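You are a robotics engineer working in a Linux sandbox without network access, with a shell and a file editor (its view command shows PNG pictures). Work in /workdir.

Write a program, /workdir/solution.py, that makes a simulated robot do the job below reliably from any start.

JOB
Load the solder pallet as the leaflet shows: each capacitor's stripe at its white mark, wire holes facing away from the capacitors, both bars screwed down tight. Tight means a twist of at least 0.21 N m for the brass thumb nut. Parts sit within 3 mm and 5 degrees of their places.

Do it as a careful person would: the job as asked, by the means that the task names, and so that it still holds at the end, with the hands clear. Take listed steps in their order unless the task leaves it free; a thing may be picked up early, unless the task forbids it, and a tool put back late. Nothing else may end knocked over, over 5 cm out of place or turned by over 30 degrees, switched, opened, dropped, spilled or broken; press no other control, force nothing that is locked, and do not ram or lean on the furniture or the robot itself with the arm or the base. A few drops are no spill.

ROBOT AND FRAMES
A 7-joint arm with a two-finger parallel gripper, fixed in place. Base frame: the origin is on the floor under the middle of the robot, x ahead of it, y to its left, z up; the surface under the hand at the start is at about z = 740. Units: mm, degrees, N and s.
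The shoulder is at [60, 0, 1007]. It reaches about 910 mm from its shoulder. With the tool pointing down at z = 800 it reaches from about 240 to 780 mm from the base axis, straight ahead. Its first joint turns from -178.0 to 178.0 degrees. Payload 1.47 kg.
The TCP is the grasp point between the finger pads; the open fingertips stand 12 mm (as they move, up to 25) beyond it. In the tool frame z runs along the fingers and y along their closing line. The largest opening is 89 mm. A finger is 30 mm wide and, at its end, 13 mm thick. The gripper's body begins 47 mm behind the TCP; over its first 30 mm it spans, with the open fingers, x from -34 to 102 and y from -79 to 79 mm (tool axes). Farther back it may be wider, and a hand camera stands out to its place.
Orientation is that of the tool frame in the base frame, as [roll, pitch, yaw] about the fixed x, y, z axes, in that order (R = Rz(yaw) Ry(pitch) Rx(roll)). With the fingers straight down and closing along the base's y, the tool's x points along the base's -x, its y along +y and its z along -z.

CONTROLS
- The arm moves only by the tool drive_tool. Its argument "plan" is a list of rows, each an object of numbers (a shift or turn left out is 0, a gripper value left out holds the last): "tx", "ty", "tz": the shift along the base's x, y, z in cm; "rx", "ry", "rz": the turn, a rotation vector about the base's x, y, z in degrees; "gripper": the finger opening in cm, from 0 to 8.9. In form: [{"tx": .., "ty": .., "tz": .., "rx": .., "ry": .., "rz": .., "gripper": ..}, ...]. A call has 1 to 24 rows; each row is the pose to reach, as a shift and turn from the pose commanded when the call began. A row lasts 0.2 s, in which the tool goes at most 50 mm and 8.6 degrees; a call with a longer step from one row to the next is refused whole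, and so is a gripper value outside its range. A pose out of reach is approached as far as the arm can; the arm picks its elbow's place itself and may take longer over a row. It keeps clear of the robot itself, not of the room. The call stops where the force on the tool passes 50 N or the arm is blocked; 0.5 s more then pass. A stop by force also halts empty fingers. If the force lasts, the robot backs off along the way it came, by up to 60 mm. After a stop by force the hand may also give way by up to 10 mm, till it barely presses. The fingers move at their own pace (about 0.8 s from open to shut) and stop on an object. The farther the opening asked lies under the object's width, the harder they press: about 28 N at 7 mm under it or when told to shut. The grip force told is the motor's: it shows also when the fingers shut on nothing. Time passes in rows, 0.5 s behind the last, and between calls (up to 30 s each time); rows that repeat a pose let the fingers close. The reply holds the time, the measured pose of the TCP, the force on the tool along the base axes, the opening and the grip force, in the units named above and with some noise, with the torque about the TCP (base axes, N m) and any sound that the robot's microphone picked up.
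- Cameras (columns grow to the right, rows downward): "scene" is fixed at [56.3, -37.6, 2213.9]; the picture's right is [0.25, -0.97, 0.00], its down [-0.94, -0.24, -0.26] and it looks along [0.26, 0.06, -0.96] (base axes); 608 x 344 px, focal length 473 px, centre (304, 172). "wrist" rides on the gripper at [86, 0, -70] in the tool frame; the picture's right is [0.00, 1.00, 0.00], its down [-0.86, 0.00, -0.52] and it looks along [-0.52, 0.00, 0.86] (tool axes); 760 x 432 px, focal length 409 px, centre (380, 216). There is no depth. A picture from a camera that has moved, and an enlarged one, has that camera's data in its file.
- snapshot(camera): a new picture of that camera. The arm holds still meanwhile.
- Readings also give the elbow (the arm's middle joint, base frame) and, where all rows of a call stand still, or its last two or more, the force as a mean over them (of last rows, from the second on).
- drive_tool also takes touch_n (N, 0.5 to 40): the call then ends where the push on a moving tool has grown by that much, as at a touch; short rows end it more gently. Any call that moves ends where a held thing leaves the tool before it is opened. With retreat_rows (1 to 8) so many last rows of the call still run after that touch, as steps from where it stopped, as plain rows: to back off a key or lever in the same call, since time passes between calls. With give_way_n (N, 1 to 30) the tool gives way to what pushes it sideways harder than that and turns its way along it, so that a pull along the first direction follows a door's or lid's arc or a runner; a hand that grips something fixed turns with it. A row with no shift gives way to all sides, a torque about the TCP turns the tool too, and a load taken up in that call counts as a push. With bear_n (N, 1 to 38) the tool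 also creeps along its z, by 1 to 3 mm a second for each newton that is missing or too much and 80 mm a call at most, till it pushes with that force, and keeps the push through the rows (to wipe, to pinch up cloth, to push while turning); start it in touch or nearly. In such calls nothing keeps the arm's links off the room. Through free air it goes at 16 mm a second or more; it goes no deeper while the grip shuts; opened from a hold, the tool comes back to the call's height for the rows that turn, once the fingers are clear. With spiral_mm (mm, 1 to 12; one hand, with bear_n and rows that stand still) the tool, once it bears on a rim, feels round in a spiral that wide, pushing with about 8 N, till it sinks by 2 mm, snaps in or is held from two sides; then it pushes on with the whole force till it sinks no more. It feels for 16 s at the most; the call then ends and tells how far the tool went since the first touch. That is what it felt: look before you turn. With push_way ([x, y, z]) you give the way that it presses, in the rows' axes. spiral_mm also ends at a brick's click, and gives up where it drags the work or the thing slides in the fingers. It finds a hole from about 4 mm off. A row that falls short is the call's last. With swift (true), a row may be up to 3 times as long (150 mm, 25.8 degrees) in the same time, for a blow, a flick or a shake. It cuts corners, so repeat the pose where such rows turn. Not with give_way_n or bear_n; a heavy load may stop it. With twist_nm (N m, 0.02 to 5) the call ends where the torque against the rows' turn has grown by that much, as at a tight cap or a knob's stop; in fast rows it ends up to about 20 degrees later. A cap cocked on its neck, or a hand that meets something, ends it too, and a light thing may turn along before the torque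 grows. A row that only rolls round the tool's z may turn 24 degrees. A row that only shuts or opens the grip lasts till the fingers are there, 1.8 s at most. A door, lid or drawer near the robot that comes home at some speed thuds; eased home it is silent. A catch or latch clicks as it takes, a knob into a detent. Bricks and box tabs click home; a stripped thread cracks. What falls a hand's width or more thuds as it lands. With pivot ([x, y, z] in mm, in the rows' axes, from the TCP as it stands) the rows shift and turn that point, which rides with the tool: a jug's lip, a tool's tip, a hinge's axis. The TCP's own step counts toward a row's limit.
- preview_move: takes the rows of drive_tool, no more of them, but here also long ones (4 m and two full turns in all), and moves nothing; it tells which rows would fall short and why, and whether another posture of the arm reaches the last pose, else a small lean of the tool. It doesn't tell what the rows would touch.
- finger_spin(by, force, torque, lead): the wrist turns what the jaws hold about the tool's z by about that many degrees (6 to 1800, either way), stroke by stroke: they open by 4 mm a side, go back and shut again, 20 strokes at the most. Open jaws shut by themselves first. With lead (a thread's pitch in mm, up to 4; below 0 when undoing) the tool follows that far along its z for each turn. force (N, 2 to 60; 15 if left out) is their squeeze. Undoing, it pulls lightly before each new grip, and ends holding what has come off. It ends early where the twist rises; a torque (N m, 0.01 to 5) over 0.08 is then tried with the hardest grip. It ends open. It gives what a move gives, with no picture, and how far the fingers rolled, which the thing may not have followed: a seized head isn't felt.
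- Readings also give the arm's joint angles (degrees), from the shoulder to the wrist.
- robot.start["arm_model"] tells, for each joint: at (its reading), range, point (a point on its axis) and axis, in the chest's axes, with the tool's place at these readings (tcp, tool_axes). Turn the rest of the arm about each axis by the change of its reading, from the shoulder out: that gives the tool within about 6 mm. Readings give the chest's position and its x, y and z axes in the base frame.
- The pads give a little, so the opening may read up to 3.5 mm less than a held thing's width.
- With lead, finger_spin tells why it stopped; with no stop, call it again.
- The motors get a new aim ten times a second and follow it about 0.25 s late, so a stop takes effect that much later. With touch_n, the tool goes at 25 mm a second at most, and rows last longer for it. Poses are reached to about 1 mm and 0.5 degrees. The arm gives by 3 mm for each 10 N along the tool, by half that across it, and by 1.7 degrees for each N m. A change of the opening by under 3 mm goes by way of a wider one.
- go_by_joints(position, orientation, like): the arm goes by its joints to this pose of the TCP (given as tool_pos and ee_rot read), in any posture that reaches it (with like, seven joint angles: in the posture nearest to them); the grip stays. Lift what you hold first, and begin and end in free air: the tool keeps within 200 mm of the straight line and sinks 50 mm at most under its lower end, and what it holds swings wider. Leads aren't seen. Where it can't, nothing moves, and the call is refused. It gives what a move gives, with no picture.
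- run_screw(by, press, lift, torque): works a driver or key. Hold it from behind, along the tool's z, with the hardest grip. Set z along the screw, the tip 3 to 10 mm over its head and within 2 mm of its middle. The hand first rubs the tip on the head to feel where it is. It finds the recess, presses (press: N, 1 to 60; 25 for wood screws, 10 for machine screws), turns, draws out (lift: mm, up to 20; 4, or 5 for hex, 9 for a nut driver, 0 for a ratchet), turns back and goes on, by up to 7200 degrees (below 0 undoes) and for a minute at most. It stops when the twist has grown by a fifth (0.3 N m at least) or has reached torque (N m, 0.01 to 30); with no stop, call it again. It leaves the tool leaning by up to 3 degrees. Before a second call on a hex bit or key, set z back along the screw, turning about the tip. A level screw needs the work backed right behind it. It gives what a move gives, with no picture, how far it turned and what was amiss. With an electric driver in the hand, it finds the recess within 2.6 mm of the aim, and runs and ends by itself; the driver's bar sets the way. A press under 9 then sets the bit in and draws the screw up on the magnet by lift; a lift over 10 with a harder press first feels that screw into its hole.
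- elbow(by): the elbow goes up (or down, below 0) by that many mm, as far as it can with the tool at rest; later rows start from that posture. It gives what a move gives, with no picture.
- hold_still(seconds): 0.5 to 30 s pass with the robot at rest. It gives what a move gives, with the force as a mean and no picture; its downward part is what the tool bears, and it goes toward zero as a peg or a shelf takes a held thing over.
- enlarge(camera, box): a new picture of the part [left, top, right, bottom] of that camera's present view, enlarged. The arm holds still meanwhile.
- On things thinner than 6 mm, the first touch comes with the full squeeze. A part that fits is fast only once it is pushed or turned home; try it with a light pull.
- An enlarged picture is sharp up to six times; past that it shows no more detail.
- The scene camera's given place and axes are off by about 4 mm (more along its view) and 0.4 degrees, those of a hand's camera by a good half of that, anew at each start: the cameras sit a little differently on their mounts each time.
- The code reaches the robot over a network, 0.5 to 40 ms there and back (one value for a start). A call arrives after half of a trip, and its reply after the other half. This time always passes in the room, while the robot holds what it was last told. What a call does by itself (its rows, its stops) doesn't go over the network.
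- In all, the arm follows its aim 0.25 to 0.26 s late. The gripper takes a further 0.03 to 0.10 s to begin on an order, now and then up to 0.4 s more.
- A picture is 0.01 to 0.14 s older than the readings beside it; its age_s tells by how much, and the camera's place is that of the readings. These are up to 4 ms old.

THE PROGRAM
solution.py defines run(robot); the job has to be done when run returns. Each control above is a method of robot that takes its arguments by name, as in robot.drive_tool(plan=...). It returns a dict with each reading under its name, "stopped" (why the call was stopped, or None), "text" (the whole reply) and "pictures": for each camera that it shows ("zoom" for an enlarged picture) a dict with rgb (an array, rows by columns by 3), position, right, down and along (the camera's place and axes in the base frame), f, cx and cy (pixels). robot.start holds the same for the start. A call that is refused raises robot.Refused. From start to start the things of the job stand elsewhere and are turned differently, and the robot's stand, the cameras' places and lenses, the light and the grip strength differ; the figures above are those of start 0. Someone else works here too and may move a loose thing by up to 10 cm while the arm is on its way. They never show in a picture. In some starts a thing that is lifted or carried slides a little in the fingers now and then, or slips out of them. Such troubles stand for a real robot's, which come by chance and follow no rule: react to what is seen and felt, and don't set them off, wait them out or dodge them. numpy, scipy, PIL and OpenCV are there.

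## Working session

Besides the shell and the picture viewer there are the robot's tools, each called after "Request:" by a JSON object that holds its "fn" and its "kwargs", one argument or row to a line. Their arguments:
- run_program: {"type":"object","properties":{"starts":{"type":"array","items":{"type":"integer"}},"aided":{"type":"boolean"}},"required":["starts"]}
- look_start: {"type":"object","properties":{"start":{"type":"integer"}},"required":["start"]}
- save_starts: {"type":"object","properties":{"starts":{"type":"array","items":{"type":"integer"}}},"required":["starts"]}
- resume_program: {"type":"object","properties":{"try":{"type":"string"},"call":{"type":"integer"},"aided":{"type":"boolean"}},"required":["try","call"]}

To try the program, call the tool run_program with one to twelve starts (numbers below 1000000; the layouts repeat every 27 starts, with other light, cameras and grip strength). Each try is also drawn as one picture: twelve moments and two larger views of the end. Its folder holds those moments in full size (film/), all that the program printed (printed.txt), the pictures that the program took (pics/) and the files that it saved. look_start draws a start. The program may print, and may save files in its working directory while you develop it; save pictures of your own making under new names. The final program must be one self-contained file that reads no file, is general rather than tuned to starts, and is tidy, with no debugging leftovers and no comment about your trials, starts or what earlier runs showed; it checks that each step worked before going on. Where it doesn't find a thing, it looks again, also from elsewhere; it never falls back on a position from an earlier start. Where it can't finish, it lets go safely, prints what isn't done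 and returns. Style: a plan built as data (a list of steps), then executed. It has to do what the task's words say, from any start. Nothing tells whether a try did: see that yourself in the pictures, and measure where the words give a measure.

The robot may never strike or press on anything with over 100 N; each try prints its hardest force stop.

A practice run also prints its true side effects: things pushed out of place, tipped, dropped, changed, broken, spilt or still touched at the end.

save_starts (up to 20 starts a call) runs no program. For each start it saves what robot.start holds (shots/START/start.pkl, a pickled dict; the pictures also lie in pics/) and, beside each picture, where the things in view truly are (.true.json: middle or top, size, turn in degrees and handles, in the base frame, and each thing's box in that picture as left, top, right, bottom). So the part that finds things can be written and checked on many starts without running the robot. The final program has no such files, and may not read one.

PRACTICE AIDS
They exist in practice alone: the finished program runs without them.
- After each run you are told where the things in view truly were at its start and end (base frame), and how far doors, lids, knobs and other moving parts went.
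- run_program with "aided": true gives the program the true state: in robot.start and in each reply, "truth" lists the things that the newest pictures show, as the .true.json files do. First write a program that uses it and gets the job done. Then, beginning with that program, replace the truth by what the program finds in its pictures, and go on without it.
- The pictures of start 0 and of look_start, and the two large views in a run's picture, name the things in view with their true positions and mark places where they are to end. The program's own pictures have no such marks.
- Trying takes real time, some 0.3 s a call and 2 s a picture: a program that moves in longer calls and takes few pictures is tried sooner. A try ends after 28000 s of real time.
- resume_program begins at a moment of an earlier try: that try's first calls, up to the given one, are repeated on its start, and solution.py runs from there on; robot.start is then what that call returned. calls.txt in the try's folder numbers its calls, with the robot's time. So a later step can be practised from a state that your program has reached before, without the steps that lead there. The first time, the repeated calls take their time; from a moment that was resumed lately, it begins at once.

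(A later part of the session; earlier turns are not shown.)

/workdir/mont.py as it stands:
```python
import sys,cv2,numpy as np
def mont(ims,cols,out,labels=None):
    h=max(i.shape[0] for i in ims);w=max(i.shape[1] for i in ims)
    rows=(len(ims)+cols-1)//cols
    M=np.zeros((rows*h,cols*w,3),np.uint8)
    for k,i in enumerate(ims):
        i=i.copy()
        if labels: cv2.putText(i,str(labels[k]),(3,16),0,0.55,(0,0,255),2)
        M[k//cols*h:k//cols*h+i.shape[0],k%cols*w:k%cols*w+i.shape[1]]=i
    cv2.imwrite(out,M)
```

View /workdir/view/a.png

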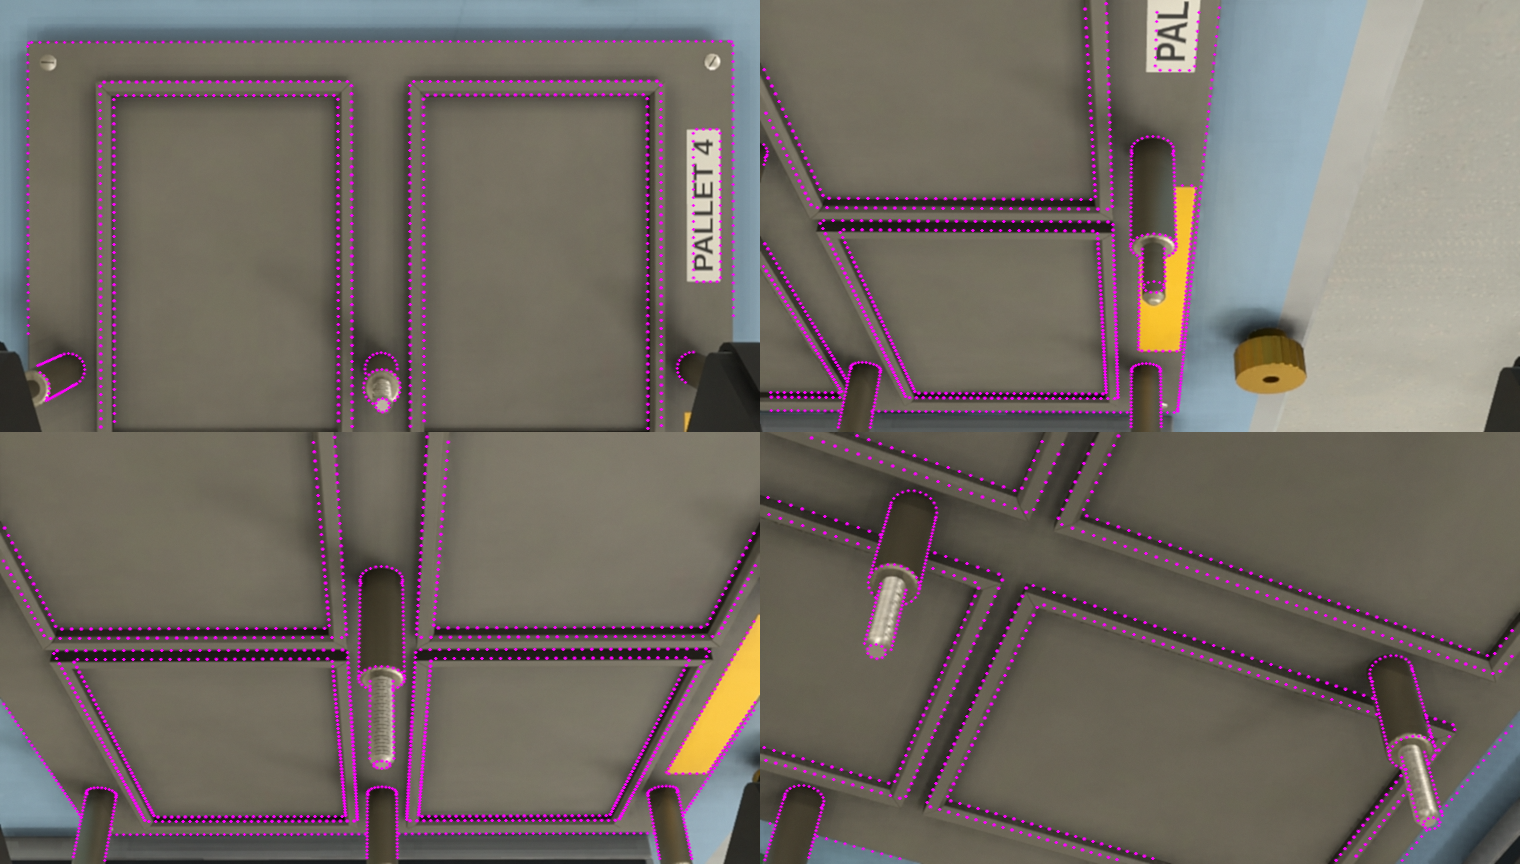

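```bash
cd /workdir && ls -la . src && cat src/00_head.py src/10_shapes.py
```

```text
.:
total 80
drwxr-xr-x  8 agent agent 4096 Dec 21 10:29 .
drwxr-xr-x 22 root  root  4096 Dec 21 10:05 ..
-rw-r--r--  1 agent agent 1375 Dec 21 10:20 ba.py
-rw-r--r--  1 agent agent 1037 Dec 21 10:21 ba2.py
-rw-r--r--  1 agent agent 2799 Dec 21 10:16 base.py
-rw-r--r--  1 agent agent 1259 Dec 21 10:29 d1.py
-rw-r--r--  1 agent agent 2657 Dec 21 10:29 dims.py
-rw-r--r--  1 agent agent  413 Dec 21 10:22 g1.py
-rw-r--r--  1 agent agent  426 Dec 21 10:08 mont.py
-rw-r--r--  1 agent agent 1753 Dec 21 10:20 off.py
drwxr-xr-x  2 agent agent 4096 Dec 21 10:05 pics
drwxr-xr-x 31 agent agent 4096 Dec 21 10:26 runs
drwxr-xr-x 29 agent agent 4096 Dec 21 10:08 shots
-rw-r--r--  1 agent agent 4101 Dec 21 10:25 solution.py
drwxr-xr-x  2 agent agent 4096 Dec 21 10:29 src
drwxr-xr-x  3 agent agent 4096 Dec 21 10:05 start0
drwxr-xr-x  2 agent agent 4096 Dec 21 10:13 view

src:
total 32
drwxr-xr-x 2 agent agent  4096 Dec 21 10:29 .
drwxr-xr-x 8 agent agent  4096 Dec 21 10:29 ..
-rw-r--r-- 1 agent agent  2143 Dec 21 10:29 00_head.py
-rw-r--r-- 1 agent agent  5390 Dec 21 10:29 10_shapes.py
-rw-r--r-- 1 agent agent 10862 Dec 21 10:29 20_vision.py
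"""Loads the solder pallet: boards, relays, capacitors, terminal blocks, bars and thumb nuts.

Every thing is found by matching a model of its edges and colours with pictures of the wrist
camera. Poses are 4 x 4 matrices in the base frame; lengths are in mm and angles in degrees.
"""
from collections import namedtuple

import cv2
import numpy as np
from scipy.spatial import ConvexHull, cKDTree
from scipy.spatial.transform import Rotation

TABLE_Z = 740.0
SHOULDER = np.array([60.0, 0.0, 1007.0])
UP = np.array([0.0, 0.0, 1.0])


class Trouble(Exception):
    """A step did not work out; the message tells what was seen or felt."""


# ---------------------------------------------------------------- poses

def shift(x=0.0, y=0.0, z=0.0):
    pose = np.eye(4)
    pose[:3, 3] = x, y, z
    return pose


def spin(vector):
    """The pose that turns by a rotation vector."""
    pose = np.eye(4)
    pose[:3, :3] = Rotation.from_rotvec(vector, degrees=True).as_matrix()
    return pose


def turn(axis, angle):
    return spin(np.eye(3)["xyz".index(axis)] * angle)


def inverse(pose):
    return np.linalg.inv(pose)


def carry(pose, points):
    return np.asarray(points, float) @ pose[:3, :3].T + pose[:3, 3]


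def turn_between(a, b):
    """The rotation vector, in base axes, that takes pose a to pose b."""
    return Rotation.from_matrix(b[:3, :3] @ a[:3, :3].T).as_rotvec(degrees=True)


def turned_about(pose, point, vector):
    return shift(*point) @ spin(vector) @ shift(*-np.asarray(point)) @ pose


def norm(vector):
    return float(np.linalg.norm(vector))


def unit(vectors):
    return vectors / (np.linalg.norm(vectors, axis=-1, keepdims=True) + 1e-12)


def wrap(angle):
    return (angle + 180.0) % 360.0 - 180.0


def bearing(vector):
    return float(np.degrees(np.arctan2(vector[1], vector[0])))


def lean_of(pose):
    """The angle between the pose's z axis and the vertical."""
    return float(np.degrees(np.arccos(np.clip(pose[2, 2], -1, 1))))


def fingertip(gap):
    """How far the fingertips stand beyond the TCP; they swing on 55 mm links."""
    return np.sqrt(55.0 ** 2 - ((gap - 18.0) / 2) ** 2) - 29.7


# ---------------------------------------------------------------- models of the things

def corners(x, y, length, width, z):
    return np.array([[x + i * length / 2, y + j * width / 2, z]
                     for i, j in ((-1, -1), (1, -1), (1, 1), (-1, 1))])


def circle(x, y, radius, z, count):
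    angles = np.arange(count) * 2 * np.pi / count
    return np.stack([x + radius * np.cos(angles), y + radius * np.sin(angles), np.full(count, z)], 1)


def patch(x, y, length, width, z, columns, rows):
    u, v = np.meshgrid(np.linspace(-0.5, 0.5, columns) * length, np.linspace(-0.5, 0.5, rows) * width)
    return np.stack([x + u.ravel(), y + v.ravel(), np.full(u.size, z)], 1)


class Shape:
    """A thing's edges, coloured spots and convex solids, in its own frame (origin under its middle)."""

    def __init__(self, step):
        self.step = step
        self.points, self.tangents = np.zeros((0, 3)), np.zeros((0, 3))
        self.spots, self.colours = np.zeros((0, 3)), np.zeros(0, str)
        self.tubes, self.vertices = [], np.zeros((0, 3))
        self.planes = np.zeros((0, 14, 4))
        self.skin = np.zeros((0, 3))

    def line(self, a, b):
        a, b = np.asarray(a, float), np.asarray(b, float)
        count = int(norm(b - a) / self.step + 0.37) + 1
        self.points = np.vstack([self.points, a + np.outer((np.arange(count) + 0.5) / count, b - a)])
        self.tangents = np.vstack([self.tangents, np.tile(unit(b - a), (count, 1))])

    def outline(self, points):
        for a, b in zip(points, np.roll(points, -1, 0)):
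            self.line(a, b)

    def ring(self, x, y, radius, z):
        points = circle(x, y, radius, z, max(10, int(2 * np.pi * radius / self.step)))
        self.points = np.vstack([self.points, points])
        self.tangents = np.vstack([self.tangents, unit(np.cross(UP, points - [x, y, z]))])

    def paint(self, colour, points):
        self.spots = np.vstack([self.spots, points])
        self.colours = np.concatenate([self.colours, [colour] * len(points)])

    def solid(self, near, far):
        """A prism between two like outlines: it hides what is behind it and is in the hand's way."""
        vertices = np.vstack([near, far])
        planes = np.unique(ConvexHull(vertices).equations.round(4), axis=0)
        self.planes = np.vstack([self.planes, [np.resize(planes, (14, 4))]])
        self.vertices = np.vstack([self.vertices, vertices])
        for a, b, c, d in zip(near, np.roll(near, -1, 0), far, np.roll(far, -1, 0)):
            for t in np.linspace(0, 1, int(norm(c - a) / 4) + 2):
                side = np.linspace(a + t * (c - a), b + t * (d - b), int(norm(b - a) / 4) + 2)
                self.skin = np.vstack([self.skin, side[1:]])

    def box(self, x, y, length, width, low, high, edges=True):
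        foot, top = corners(x, y, length, width, low), corners(x, y, length, width, high)
        self.solid(foot, top)
        if edges:
            self.outline(foot)
            self.outline(top)
            for a, b in zip(foot, top):
                self.line(a, b)

    def tube(self, x, y, radius, low, high):
        self.tubes.append((x, y, radius, low, high))
        self.solid(circle(x, y, radius, low, 12), circle(x, y, radius, high, 12))

    def fence(self, x, y, length, width, wall, low, high, bevel):
        """A low wall round a rectangular seat of the given inner size."""
        self.outline(corners(x, y, length + 2 * wall, width + 2 * wall, high))
        self.outline(corners(x, y, length + 2 * wall, width + 2 * wall, low))
        self.outline(corners(x, y, length, width, high - bevel))
        self.outline(corners(x, y, length, width, low))
        for side in (-1, 1):
            self.box(x + side * (length + wall) / 2, y, wall, width + 2 * wall, low, high - bevel, False)
            self.box(x, y + side * (width + wall) / 2, length + 2 * wall, wall, low, high - bevel, False)

    def edges_from(self, eye):
        """Edge points and their tangents, with the contours of round bodies as the eye sees them."""
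        points, tangents = [self.points], [self.tangents]
        for x, y, radius, low, high in self.tubes:
            towards = eye[:2] - [x, y]
            if norm(towards) > 1.5 * radius:
                count = int((high - low) / self.step + 0.37) + 1
                heights = low + (high - low) * (np.arange(count) + 0.5) / count
                for side in (-1, 1):
                    angle = np.radians(bearing(towards)) + side * np.arccos(radius / norm(towards))
                    points.append([x + radius * np.cos(angle), y + radius * np.sin(angle), 0] + np.outer(heights, UP))
                    tangents.append(np.tile(UP, (count, 1)))
        return np.vstack(points), np.vstack(tangents)

    def hides(self, points, eye, margin=-0.3):
        """Which lines of sight, from points to the eye (own frame), pass through a solid."""
        normals = self.planes[..., :3].reshape(-1, 3).T
        offsets = self.planes[..., 3].ravel() - margin
        start = (points @ normals + offsets).reshape(len(points), len(self.planes), 14)
        rise = (eye @ normals + offsets).reshape(-1, 14) - start
        crossing = -start / np.where(abs(rise) < 1e-9, 1e-9, rise)
        entry = np.where(rise < 0, crossing, 0).max(2).clip(0)
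        leaving = np.where(rise >= 0, crossing, 1).min(2).clip(None, 1)
        return (entry < leaving).any(1)
```

```bash
cd /workdir && cat src/20_vision.py && cat dims.py d1.py base.py
```

```text
# ---------------------------------------------------------------- pictures and matching

def ramp(value, zero, one):
    return np.clip((value - zero) / (one - zero), 0, 1)


def finger_shape(gap):
    shape = Shape(50)
    for side in (-1, 1):
        shape.box(0, side * (gap / 2 + 7.5), 33, 15, -45, fingertip(gap) + 0.5, False)
        shape.box(0, side * (gap / 2 + 16), 36, 30, -45, fingertip(gap) - 33, False)
    return shape


class Picture:
    """A picture with its camera's pose, and the hand as it stood when it was taken."""

    def __init__(self, data, tool, gap):
        self.rgb = cv2.GaussianBlur(np.asarray(data["rgb"], np.float32), (0, 0), 0.6)
        self.f, self.centre = data["f"], np.array([data["cx"], data["cy"]]) - 0.5
        self.told = shift(*data["position"])
        self.told[:3, :3] = Rotation.from_matrix(np.stack([data["right"], data["down"], data["along"]], 1)).as_matrix()
        self.camera = self.told
        self.tool = tool
        self.blockers = [(finger_shape(gap), tool)]
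        self.grey = np.full(3, 110.0)

    @property
    def eye(self):
        return self.camera[:3, 3]

    def project(self, points):
        local = carry(inverse(self.camera), points)
        return self.centre + self.f * local[..., :2] / np.maximum(local[..., 2:], 1.0)

    def on_level(self, pixels, z):
        """The points at height z that these pixels show."""
        flat = (np.asarray(pixels, float) - self.centre) / self.f
        rays = np.concatenate([flat, np.ones_like(flat[..., :1])], -1) @ self.camera[:3, :3].T
        return self.eye + rays * (z - self.eye[2]) / rays[..., 2:]

    def scale(self, points):
        """Pixels for each mm at these points."""
        return self.f / np.maximum((np.asarray(points) - self.eye) @ self.camera[:3, 2], 1.0)

    def shows(self, points, others=(), border=3):
        """Which points lie in the picture, hidden by neither the fingers nor the other things."""
        pixels = self.project(points)
        seen = ((pixels > border) & (pixels < np.array(self.rgb.shape[1::-1]) - 1 - border)).all(1)
        for shape, pose in [*self.blockers, *others]:
            back = inverse(pose)
            seen[seen] = ~shape.hides(carry(back, points[seen]), carry(back, self.eye), 0.3)
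        return seen

    def colours_at(self, pixels):
        pixels = np.asarray(pixels, np.float32)
        flat = pixels.reshape(len(pixels), -1, 2)
        values = cv2.remap(self.rgb, flat, None, cv2.INTER_LINEAR, borderMode=cv2.BORDER_REPLICATE)
        return values.reshape(*pixels.shape[:-1], 3)

    def edges_of(self, shape, pose, others=(), border=3):
        """The visible edge points of a thing (base frame) and their normals in the picture."""
        eye = carry(inverse(pose), self.eye)
        points, tangents = shape.edges_from(eye)
        keep = ~shape.hides(points, eye)
        points, tangents = carry(pose, points[keep]), tangents[keep] @ pose[:3, :3].T
        along = self.project(points + tangents) - self.project(points)
        keep = self.shows(points, others, border) & (np.linalg.norm(along, axis=1) > 0.3 * self.scale(points))
        return points[keep], unit(along[keep])[:, ::-1] * [-1, 1]

    def spots_of(self, shape, pose, others=(), border=3):
        keep = ~shape.hides(shape.spots, carry(inverse(pose), self.eye))
        points, colours = carry(pose, shape.spots[keep]), shape.colours[keep]
        keep = self.shows(points, others, border)
        return points[keep], colours[keep]


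def steps_across(picture, points, normals, reach):
    """For each edge point the four plainest colour steps along its normal: offsets (mm), strengths."""
    scale = picture.scale(points)
    stride = max(0.7, reach * float(np.median(scale)) / 18)
    half = int(reach * np.median(scale) / stride) + 4
    offsets = np.arange(-half, half + 1) * stride
    sideways = np.linspace(-1, 1, 5)[:, None] * np.clip(0.4 * scale, 1.0, 3.0)[:, None, None] * (normals[:, None, ::-1] * [-1, 1])
    pixels = (picture.project(points)[:, None, None] + offsets[:, None, None] * normals[:, None, None] + sideways[:, None])
    profile = picture.colours_at(pixels).mean(2)
    step = np.linalg.norm(profile[:, 2:] - profile[:, :-2], axis=2) / (2 * min(stride, 1.5))
    step /= profile[:, 1:-1].mean(2) + 0.5 * picture.grey.mean()
    before, peak, after = step[:, :-2], step[:, 1:-1], step[:, 2:]
    place = offsets[2:-2] + stride * (0.5 * (after - before) / (2 * peak - before - after + 1e-9)).clip(-1, 1)
    strength = np.where((peak >= before) & (peak > after), peak ** 2 / (peak ** 2 + 0.035 ** 2), 0)
    best = np.argsort(-strength, 1)[:, :4]
    return np.take_along_axis(place, best, 1) / scale[:, None], np.take_along_axis(strength, best, 1)


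def sight_normals(picture, points, normals):
    """The directions in the room in which a shift of a point moves it along its normal in the picture."""
    flat = (picture.project(points) - picture.centre) / picture.f
    return np.column_stack([normals, -(normals * flat).sum(1)]) @ picture.camera[:3, :3].T


def solve_steps(jacobian, offsets, strengths, start, spread, widths):
    """The change of the unknowns that lays the edges on the colour steps, narrowing in on them."""
    change = np.zeros(len(spread))
    prior = np.diag(1 / np.maximum(spread, 1e-4) ** 2)
    for width in widths:
        misses = offsets - (jacobian @ change)[:, None]
        weights = strengths * np.exp(-0.5 * (misses / width) ** 2)
        weights /= weights.sum(1, keepdims=True) + 0.25
        weighted = jacobian.T / (8 * width ** 2)
        change += np.linalg.solve((weighted * weights.sum(1)) @ jacobian + prior,
                                  weighted @ (weights * misses).sum(1) - prior @ (start + change))
    return change


FLAT = (5, 5, 0, 0, 0, 10)
FREE = (5, 5, 5, 10, 10, 10)


def refine(shape, pose, pictures, spread=FLAT, axes=np.eye(3), reach=2.0, others=()):
    """Fits a pose to the edges; spread tells how far it may shift along and turn about the axes."""
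    spread, total = np.array(spread, float), np.zeros(6)
    for reach in (reach, reach / 2, reach / 3):
        pivot = carry(pose, shape.vertices.mean(0))
        rows, finest = [], 0.12
        for picture in pictures:
            points, normals = picture.edges_of(shape, pose, others)
            if len(points) >= 8:
                sight = sight_normals(picture, points, normals)
                jacobian = np.hstack([sight @ axes, np.radians(np.cross(points - pivot, sight) @ axes)])
                rows.append((jacobian, *steps_across(picture, points, normals, reach)))
                finest = max(finest, 0.8 / picture.scale(pivot))
        if not rows:
            break
        widths = np.geomspace(max(reach / 2, finest), max(reach / 5, finest), 8)
        change = solve_steps(*map(np.vstack, zip(*rows)), total, spread, widths)
        pose = shift(*axes @ change[:3]) @ turned_about(pose, pivot, axes @ change[3:])
        total += change
    return pose


def agreement(shape, pose, pictures, others=()):
    """How well the pictures bear out a pose, 0 to 1, by its edges and by its colours."""
    edges, spots = [], []
    for picture in pictures:
        points, normals = picture.edges_of(shape, pose, others)
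        if len(points):
            width = np.maximum(0.4, 1.1 / picture.scale(points))[:, None]
            offsets, strengths = steps_across(picture, points, normals, 1.5 * float(width.mean()))
            edges.extend((strengths * np.exp(-0.5 * (offsets / width) ** 2)).max(1))
        points, colours = picture.spots_of(shape, pose, others)
        for colour in set(colours):
            spots.extend(likeness(picture.colours_at(picture.project(points[colours == colour])), colour, picture.grey))
    return (float(np.mean(edges)), float(np.mean(spots))) if len(edges) > 15 and len(spots) > 3 else (0.0, 0.0)


def search(shape, poses, picture, radius, grain, others=(), keep=1):
    """Slides each pose up to radius over the picture, in steps of about grain; gives the best few."""
    middle = carry(poses[0], shape.vertices.mean(0))
    zoom = min(1.0, 1 / (grain * picture.scale(middle)))
    span = int(radius * picture.scale(middle) * zoom) + 1
    outline = picture.project(np.vstack([carry(pose, np.vstack([shape.vertices, shape.spots])) for pose in poses]))
    size = np.array(picture.rgb.shape[1::-1])
    corner = np.floor(np.maximum(outline.min(0), -size) * zoom).astype(int) - span - 2
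    extent = np.ceil(np.minimum(outline.max(0), 2 * size) * zoom).astype(int) + span + 3 - corner
    if extent.min() < 2 * span + 2:
        return []
    warp = np.array([[zoom, 0, -corner[0]], [0, zoom, -corner[1]]], float)
    smooth = cv2.GaussianBlur(picture.rgb, (0, 0), 0.4 / zoom) if zoom < 0.8 else picture.rgb
    rgb = cv2.warpAffine(smooth, warp, tuple(map(int, extent)), borderMode=cv2.BORDER_REPLICATE)
    inside = cv2.warpAffine(np.ones(size[::-1], np.float32), warp, tuple(map(int, extent)))
    dx, dy = (cv2.Sobel(rgb, -1, *order) / 8 for order in ((1, 0), (0, 1)))
    light = (rgb.mean(2) + 0.5 * picture.grey.mean()) ** 2
    xx, xy, yy = ((a * b).sum(2) / light for a, b in ((dx, dx), (dx, dy), (dy, dy)))
    maps = {}
    for way in range(12):
        c, s = np.cos(way * np.pi / 12), np.sin(way * np.pi / 12)
        share = (c * c * xx + 2 * c * s * xy + s * s * yy) / (xx + yy + 1e-9)
        strength = (share ** 4 * (xx + yy) / (xx + yy + 0.05 ** 2)).astype(np.float32)
        maps[way] = (strength - 0.6 * cv2.GaussianBlur(strength, (0, 0), 3)) * inside
    for colour in set(shape.colours):
        maps[colour] = likeness(rgb, colour, picture.grey) * inside

    def summed(points, keys):
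        total, count = np.zeros((2 * span + 1,) * 2, np.float32), 1e-9
        for (u, v), key in zip(np.rint(picture.project(points) * zoom).astype(int) - corner - span, keys):
            if 0 <= u < extent[0] - 2 * span and 0 <= v < extent[1] - 2 * span:
                total += maps[key][v:v + 2 * span + 1, u:u + 2 * span + 1]
                count += 1
        return total / count

    found = []
    for pose in poses:
        points, normals = picture.edges_of(shape, pose, others, -span / zoom)
        if len(points) < 12:
            continue
        few = slice(None, None, len(points) // 300 + 1)
        ways = np.rint(np.arctan2(normals[:, 1], normals[:, 0]) * 12 / np.pi).astype(int) % 12
        scores = summed(points[few], ways[few]) + 0.5 * summed(*picture.spots_of(shape, pose, others, -span / zoom))
        v, u = np.unravel_index(scores.argmax(), scores.shape)
        middle = carry(pose, shape.vertices.mean(0))
        moved = picture.on_level(picture.project(middle) + np.array([u - span, v - span]) / zoom, middle[2])
        found.append((float(scores[v, u]), shift(*moved - middle) @ pose))
    return sorted(found, key=lambda item: -item[0])[:keep]

# offline fit of model dimensions
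import numpy as np,cv2,json,glob
for f in ('00_head','10_shapes','20_vision'): exec(open(f'src/{f}.py').read())
from mont import mont
X0=shift(1.8,2.4,1.4)@spin([-.07,0,-.07])
def load(f,X=X0,gap=88.5):
    d=json.load(open(f[:-4]+'.json')); d['rgb']=cv2.imread(f)[:,:,::-1]
    p=Picture(d,np.eye(4),gap); p.camera=p.told@X; p.name=f
    C=np.eye(4); C[:3,:3]=np.array([[0,1,0],[-.855,0,-.518],[-.518,0,.855]]).T; C[:3,3]=[85.5,0,-70]
    p.tool=p.told@inverse(C); p.blockers=[(finger_shape(gap),p.tool)]
    return p
def draw(p,items,k=1,crop=None):
    im=cv2.imread(p.name) if hasattr(p,'name') else p.rgb[:,:,::-1].astype(np.uint8)
    im=cv2.resize(im,None,fx=k,fy=k,interpolation=cv2.INTER_CUBIC); al=[]
    for sh,T in items:
        P,_=p.edges_of(sh,T); uv=(p.project(P)+.5)*k-.5; al.append(uv)
        for u,v in uv: cv2.circle(im,(int(u*16),int(v*16)),14,(255,0,255),-1,cv2.LINE_AA,4)
    if crop and len(np.vstack(al)):
        al=np.vstack(al); a=np.maximum(al.min(0)-crop,0).astype(int); b=(al.max(0)+crop).astype(int); im=im[a[1]:b[1],a[0]:b[0]]
    return im
def fitdims(build,D,obs,fixed=(),reaches=(2,1.5,1,.7,.5),dz=0):
    # obs: list of [pic,pose]; every picture gets own flat pose tied loosely
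    keys=[k for k in D if k not in fixed]; D0=dict(D); D=dict(D); tot=np.zeros(len(keys)+6*len(obs))
    for reach in reaches:
        sh=build(D); alt=[build({**D,k:D[k]+1e-3}) for k in keys]; J=[];O=[];S=[]
        for i,(p,T) in enumerate(obs):
            eye=carry(inverse(T),p.eye); allp=carry(T,sh.edges_from(eye)[0]); P,N=p.edges_of(sh,T)
            if len(P)<8: continue
            idx=cKDTree(allp).query(P)[1]; g=sight_normals(p,P,N); j=np.zeros((len(P),len(tot)))
            for n,a in enumerate(alt):
                q=carry(T,a.edges_from(eye)[0])
                if len(q)==len(allp): j[:,n]=((q[idx]-P)*g).sum(1)/1e-3
            j[:,len(keys)+6*i:len(keys)+6*i+6]=np.hstack([g,np.radians(np.cross(P-T[:3,3],g))])
            o,s=steps_across(p,P,N,reach); J.append(j);O.append(o);S.append(s)
        sp=np.array([1.5]*len(keys)+[1,1,.15+dz,0,0,1]*len(obs))
        c=solve_steps(np.vstack(J),np.vstack(O),np.vstack(S),tot,sp,np.geomspace(reach/2,max(reach/4,.15),10)); tot+=c
        for n,k in enumerate(keys): D[k]+=c[n]
        for i,o in enumerate(obs):
            w=c[len(keys)+6*i:][:6]; o[1]=shift(*w[:3])@turned_about(o[1],o[1][:3,3],w[3:])
    print({k:round(float(v),2) for k,v in D.items()})
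    print([(np.round(o[1][:3,3],1).tolist(),round(bearing(o[1][:3,0]),2)) for o in obs][:8])
    return D
def pic(run,n): return load(glob.glob(f'runs/{run}/pics/{n:03d}_*.png')[0])
from dims import *
def pallet(D):
    s=Shape(3)
    s.box(0,0,D['L'],D['W'],0,D['H'])
    for x in (-1,1):
        for y in (-1,1): s.fence(x*D['px'],y*D['py'],D['pl'],D['pw'],D['wall'],D['H'],D['H']+D['ph'],D['bev'])
    s.outline(corners(D['sx'],D['sy'],D['sl'],D['sw'],D['H'])); s.outline(corners(D['lx'],D['sy'],D['ll'],D['lw'],D['H']))
    s.step=1.5
    for x in (-1,1):
        for y in (-1,0,1):
            u,v=x*D['px']+D['ux'],y*D['uy']; top=D['pin'] if y else D['stud']; r=D['rp'] if y else D['rs']
            s.tube(u,v,D['r'],D['H'],D['sh']); s.ring(u,v,D['r'],D['H']); s.ring(u,v,D['r2'],D['sh'])
            s.tube(u,v,r,D['sh'],top-1); s.ring(u,v,D['rt'] if y else D['rst'],top)
    return s
D=dict(L=300,W=256,H=8,px=70,py=56,pl=121.5,pw=81.5,wall=4.5,ph=3,bev=.8,sx=-37.5,sy=-119,sl=106,sw=16,lx=90,ll=56,lw=13,ux=-38,uy=114,pin=54,stud=68,rp=3,rs=3,r=6,r2=5.8,sh=40,rt=2.3,rst=2.4)
T=shift(478.5,19.5,740)@turn('z',-90)
ps=[load(f) for f in sorted(glob.glob('runs/008_start0/pics/*zoom.png'))]+[pic('006_start0',n) for n in (24,26,29)]
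T=refine(pallet(D),T,ps,reach=3); print(T[:3,3],bearing(T[:3,0]))
obs=[[p,T] for p in ps]
D=fitdims(pallet,D,obs)
mont([draw(p,[(pallet(D),T)]) for p,T in [obs[i] for i in (2,6,7,14)]],2,'view/a.png')
import numpy as np, cv2, pickle, time
from scipy.spatial.transform import Rotation as Rot
def pose(r): return np.array(r['tool_pos'],float), Rot.from_euler('xyz',r['ee_rot'],degrees=True)
def Rz(a): return Rot.from_euler('z',a,degrees=True)
def Ry(a): return Rot.from_euler('y',a,degrees=True)
def Rx(a): return Rot.from_euler('x',a,degrees=True)
def wrap(a): return (a+180)%360-180
def tool(h,t=0): return Rz(h)*Ry(t)*Rx(180)
def az(p): return np.degrees(np.arctan2(p[1],p[0]-60))
def head(R):
    y=R.apply([0,1,0]); return np.degrees(np.arctan2(y[0],-y[1]))
class A:
    def __init__(s,robot): s.robot=robot; s.r=robot.start
    def go(s,p,R=None,g=None,step=45,hold=2,v=False,**kw):
        p0,R0=pose(s.r); p=np.array(p,float)
        R=R0 if R is None else R
        h0=head(R0); q=s.r['joint angles'][6]; h0+=360*round((az(p0)-q-h0)/360)
        h1=az(p)+wrap(head(R)-az(p))
        if abs(h1-h0)>340: h1=h0+wrap(h1-h0)
        L0=Rz(-h0)*R0; L1=Rz(-h1)*R; rv=(L1*L0.inv()).as_rotvec()
        n=int(max(1,np.ceil(np.linalg.norm(p-p0)/step),np.ceil(np.hypot(h1-h0,np.degrees(np.linalg.norm(rv)))/7.5)))
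        P=[(p0+(p-p0)*f,Rz(h0+(h1-h0)*f)*Rot.from_rotvec(rv*f)*L0) for f in [k/n for k in range(1,n+1)]+[1]*hold]
        pb,Rb=p0,R0
        while P:
            c,P=P[:22],P[22:]
            rows=[]
            for pp,RR in c:
                d=(pp-pb)/10; w=(RR*Rb.inv()).as_rotvec(degrees=True)
                row=dict(tx=d[0],ty=d[1],tz=d[2],rx=w[0],ry=w[1],rz=w[2])
                if g is not None: row['gripper']=g/10
                rows.append(row)
            pb,Rb=c[-1]
            s.r=s.robot.drive_tool(plan=rows,**kw)
            if s.r['stopped']: print('STOP',s.r['stopped']); break
        if v: print(s.r['text'])
        p1,R1=pose(s.r); print('go',np.round(p,1),'err',np.round(p1-p,1),np.round((R1*R.inv()).as_rotvec(degrees=True),2),'q',s.r['joint angles'],'gap',s.r['finger_gap'],'F',s.r['force'])
        return s.r
    def snap(s): return s.robot.snapshot(camera='wrist')['pictures']['wrist']
    def zoom(s,pic,P,k,cam='wrist'):
        H,W=pic['rgb'].shape[:2]
        u,v=proj(pic,P); w,h=W/2/k,H/2/k
        u=np.clip(u,w,W-w); v=np.clip(v,h,H-h)
        return s.robot.enlarge(camera=cam,box=[u-w,v-h,u+w,v+h])['pictures']['zoom']
    def look(s,P,dist,h=0,tilt=0,**kw):
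        R=tool(h,tilt-31.2)
        al=R.apply([-0.518,0,0.855]); cam=np.array(P)-al*dist
        return s.go(cam-R.apply([86,0,-70]),R,**kw)
def proj(pic,P):
    d=np.array(P,float)-pic['position']; z=d@pic['along']
    return np.stack([pic['cx']+pic['f']*(d@pic['right'])/z,pic['cy']+pic['f']*(d@pic['down'])/z],-1)
def back(pic,u,v,z):
    d=pic['along']+pic['right']*(u-pic['cx'])/pic['f']+pic['down']*(v-pic['cy'])/pic['f']
    return pic['position']+d*(z-pic['position'][2])/d[2]
```

```bash
cd /workdir && cat solution.py | sed -n 45,200p; cat mont.py; ls runs; ls runs/009_start0/pics | grep png | tr '\n' ' '; ls runs/006_start0/pics | grep png | tr '\n' ' '; ls runs/008_start0/pics | grep png | tr '\n' ' '; cat shots/0/pics/000_scene.true.json | head -c 1500
```

```text
        R=tool(h,tilt-31.2)
        al=R.apply([-0.518,0,0.855]); cam=np.array(P)-al*dist
        return s.go(cam-R.apply([86,0,-70]),R,**kw)
def proj(pic,P):
    d=np.array(P,float)-pic['position']; z=d@pic['along']
    return np.stack([pic['cx']+pic['f']*(d@pic['right'])/z,pic['cy']+pic['f']*(d@pic['down'])/z],-1)
def back(pic,u,v,z):
    d=pic['along']+pic['right']*(u-pic['cx'])/pic['f']+pic['down']*(v-pic['cy'])/pic['f']
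    return pic['position']+d*(z-pic['position'][2])/d[2]
import builtins
def run(robot):
    a=A(robot)
    a.look([500,0,740],430,90 if robot.start['tool_pos'][1]>0 else -90,0,hold=3); p=a.snap()
    hsv=cv2.cvtColor(p['rgb'],cv2.COLOR_RGB2HSV); m=((hsv[...,0]>14)&(hsv[...,0]<35)&(hsv[...,1]>110)&(hsv[...,2]>60)).astype(np.uint8)
    n,l,s,c=cv2.connectedComponentsWithStats(m); k=1+np.argmax(s[1:,4]); C=back(p,c[k][0],c[k][1],748)+[119,-38,0]
    for y,h in ((-420,-90),(-210,-90),(0,-90),(0,90),(210,90),(420,90)):
        a.look([C[0]+50,C[1]+y,740],420,h,0,hold=3); a.snap()
    for h in (135,45,-45,-135):
        a.look(C,260,h,31.2,hold=3); p=a.snap(); a.zoom(p,C,1.8)
    if abs(robot.start['tool_pos'][0]-442.8)<.3:
        a.look([690,125,750],220,0,20,hold=3); p=a.snap(); a.zoom(p,[690,125,750],3)
        a.look([315,119,750],220,-90,62,hold=3); p=a.snap(); a.zoom(p,[315,119,750],5)
        a.look([315,119,750],180,90,31,hold=3); p=a.snap(); a.zoom(p,[315,119,750],4)
        a.look([591,-314,750],220,0,31,hold=3); p=a.snap(); a.zoom(p,[591,-314,750],4);a.zoom(p,[598,-200,750],4)
        a.look([360,250,750],220,90,60,hold=3); p=a.snap(); a.zoom(p,[360,230,750],2.5)
        a.look([640,250,750],260,-90,60,hold=3); p=a.snap(); a.zoom(p,[640,230,750],2.5)
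        a.go([560,350,1000]); a.look([780,150,820],400,90,65,hold=3); p=a.snap()
import sys,cv2,numpy as np
def mont(ims,cols,out,labels=None):
    h=max(i.shape[0] for i in ims);w=max(i.shape[1] for i in ims)
    rows=(len(ims)+cols-1)//cols
    M=np.zeros((rows*h,cols*w,3),np.uint8)
    for k,i in enumerate(ims):
        i=i.copy()
        if labels: cv2.putText(i,str(labels[k]),(3,16),0,0.55,(0,0,255),2)
        M[k//cols*h:k//cols*h+i.shape[0],k%cols*w:k%cols*w+i.shape[1]]=i
    cv2.imwrite(out,M)
002_start1
004_start0
005_start1
005_start15
005_start2
005_start22
005_start24
005_start27
005_start3
005_start4
005_start5
005_start6
005_start7
005_start8
006_start0
007_start0
008_start0
009_start0
009_start1
009_start15
009_start17
009_start22
009_start24
009_start3
009_start37
009_start40
009_start48
009_start6
009_start7
000_scene.png 000_wrist.png 002_wrist.png 005_wrist.png 007_wrist.png 009_wrist.png 013_wrist.png 015_wrist.png 018_wrist.png 020_wrist.png 021_zoom.png 024_wrist.png 025_zoom.png 027_wrist.png 028_zoom.png 031_wrist.png 032_zoom.png 035_wrist.png 036_zoom.png 038_wrist.png 039_zoom.png 043_wrist.png 044_zoom.png 047_wrist.png 048_zoom.png 049_zoom.png 051_wrist.png 052_zoom.png 056_wrist.png 057_zoom.png 062_wrist.png 000_scene.png 000_wrist.png 002_wrist.png 003_zoom.png 004_zoom.png 005_zoom.png 006_zoom.png 007_zoom.png 011_wrist.png 012_zoom.png 014_wrist.png 015_zoom.png 017_wrist.png 018_zoom.png 021_wrist.png 023_wrist.png 024_zoom.png 026_wrist.png 027_zoom.png 029_wrist.png 030_zoom.png 033_wrist.png 035_wrist.png 036_zoom.png 038_wrist.png 039_zoom.png 042_wrist.png 043_zoom.png 044_zoom.png 045_zoom.png 000_scene.png 000_wrist.png 059_wrist.png 061_wrist.png 064_wrist.png 066_wrist.png 070_wrist.png 073_wrist.png 077_wrist.png 079_wrist.png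 082_wrist.png 083_zoom.png 085_wrist.png 086_zoom.png 088_wrist.png 089_zoom.png 092_wrist.png 093_zoom.png 095_wrist.png 096_zoom.png 098_wrist.png 099_zoom.png 102_wrist.png 103_zoom.png 105_wrist.png 106_zoom.png 108_wrist.png 109_zoom.png 112_wrist.png 113_zoom.png 117_wrist.png 118_zoom.png 120_wrist.png 121_zoom.png 123_wrist.png 124_zoom.png 126_wrist.png 127_zoom.png {"time_s": 0.0, "things": [{"name": "small circuit board", "centre": [371.0, -371.0, 753.0], "size": [120.0, 80.0, 26.0], "yaw": -74.0, "tilt": 0, "foot_top_z": [740.0, 766.0], "box": [408, 213, 449, 239]}, {"name": "small circuit board", "centre": [401.0, -216.0, 753.0], "size": [120.0, 80.0, 26.0], "yaw": -98.0, "tilt": 0, "foot_top_z": [740.0, 766.0], "box": [365, 188, 403, 223]}, {"name": "small circuit board", "centre": [497.0, -423.0, 753.0], "size": [120.0, 80.0, 26.0], "yaw": -99.0, "tilt": 0, "foot_top_z": [740.0, 766.0], "box": [430, 174, 473, 211]}, {"name": "small circuit board", "centre": [511.0, -223.0, 753.0], "size": [120.0, 80.0, 26.0], "yaw": 86.0, "tilt": 0, "foot_top_z": [740.0, 766.0], "box": [371, 169, 412, 190]}, {"name": "blue power relay", "centre": [669.0, 437.0, 755.0], "size": [32.0, 50.0, 30.0], "yaw": 100.0, "tilt": 0, "foot_top_z": [740.0, 770.0], "box": [203, 72, 216, 90]}, {"name": "blue power relay", "centre": [405.0, 469.0, 755.0], "size": [32.0, 50.0, 30.0], "yaw": -66.0, "tilt": 0, "foot_top_z": [740.0, 770.0], "box": [169, 142, 182, 160]}, {"name": "black power relay", "centre": [319.0, 387.0, 755.0], "size": [32.0, 50.0, 30.0], "yaw": -26.0, "tilt": 0, "foot_top_z": [740.0, 770.0], "box": [182, 173, 202, 192]}, {"name": "black power relay", "centre": [451.0, 306.0, 767.0], "size": [32.0, 50.0, 30.0], "yaw": 33.0, "tilt": 0, "foot_top_z": [752.0, 782.0], "box":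 [218, 141, 237, 157]}, {"name": "capacitor", "centre": [597.0, 303.0, 767.0], 
```

View /workdir/start0/pics/000_scene.png

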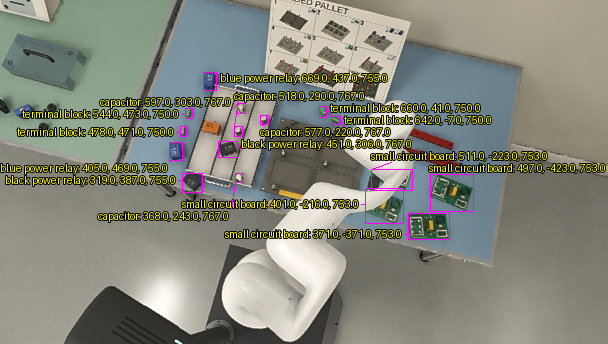

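```bash
cd /workdir && python -c "
import cv2
from mont import mont
ns=['002_wrist','005_wrist','007_wrist','009_wrist','015_wrist','018_wrist']
mont([cv2.imread(f'runs/009_start0/pics/{n}.png') for n in ns],2,'view/a.png',ns)
ns=['021_zoom','036_zoom','039_zoom','044_zoom','048_zoom','052_zoom']
mont([cv2.imread(f'runs/009_start0/pics/{n}.png') for n in ns],2,'view/b.png',ns)
"
```

```text
(no output)
```

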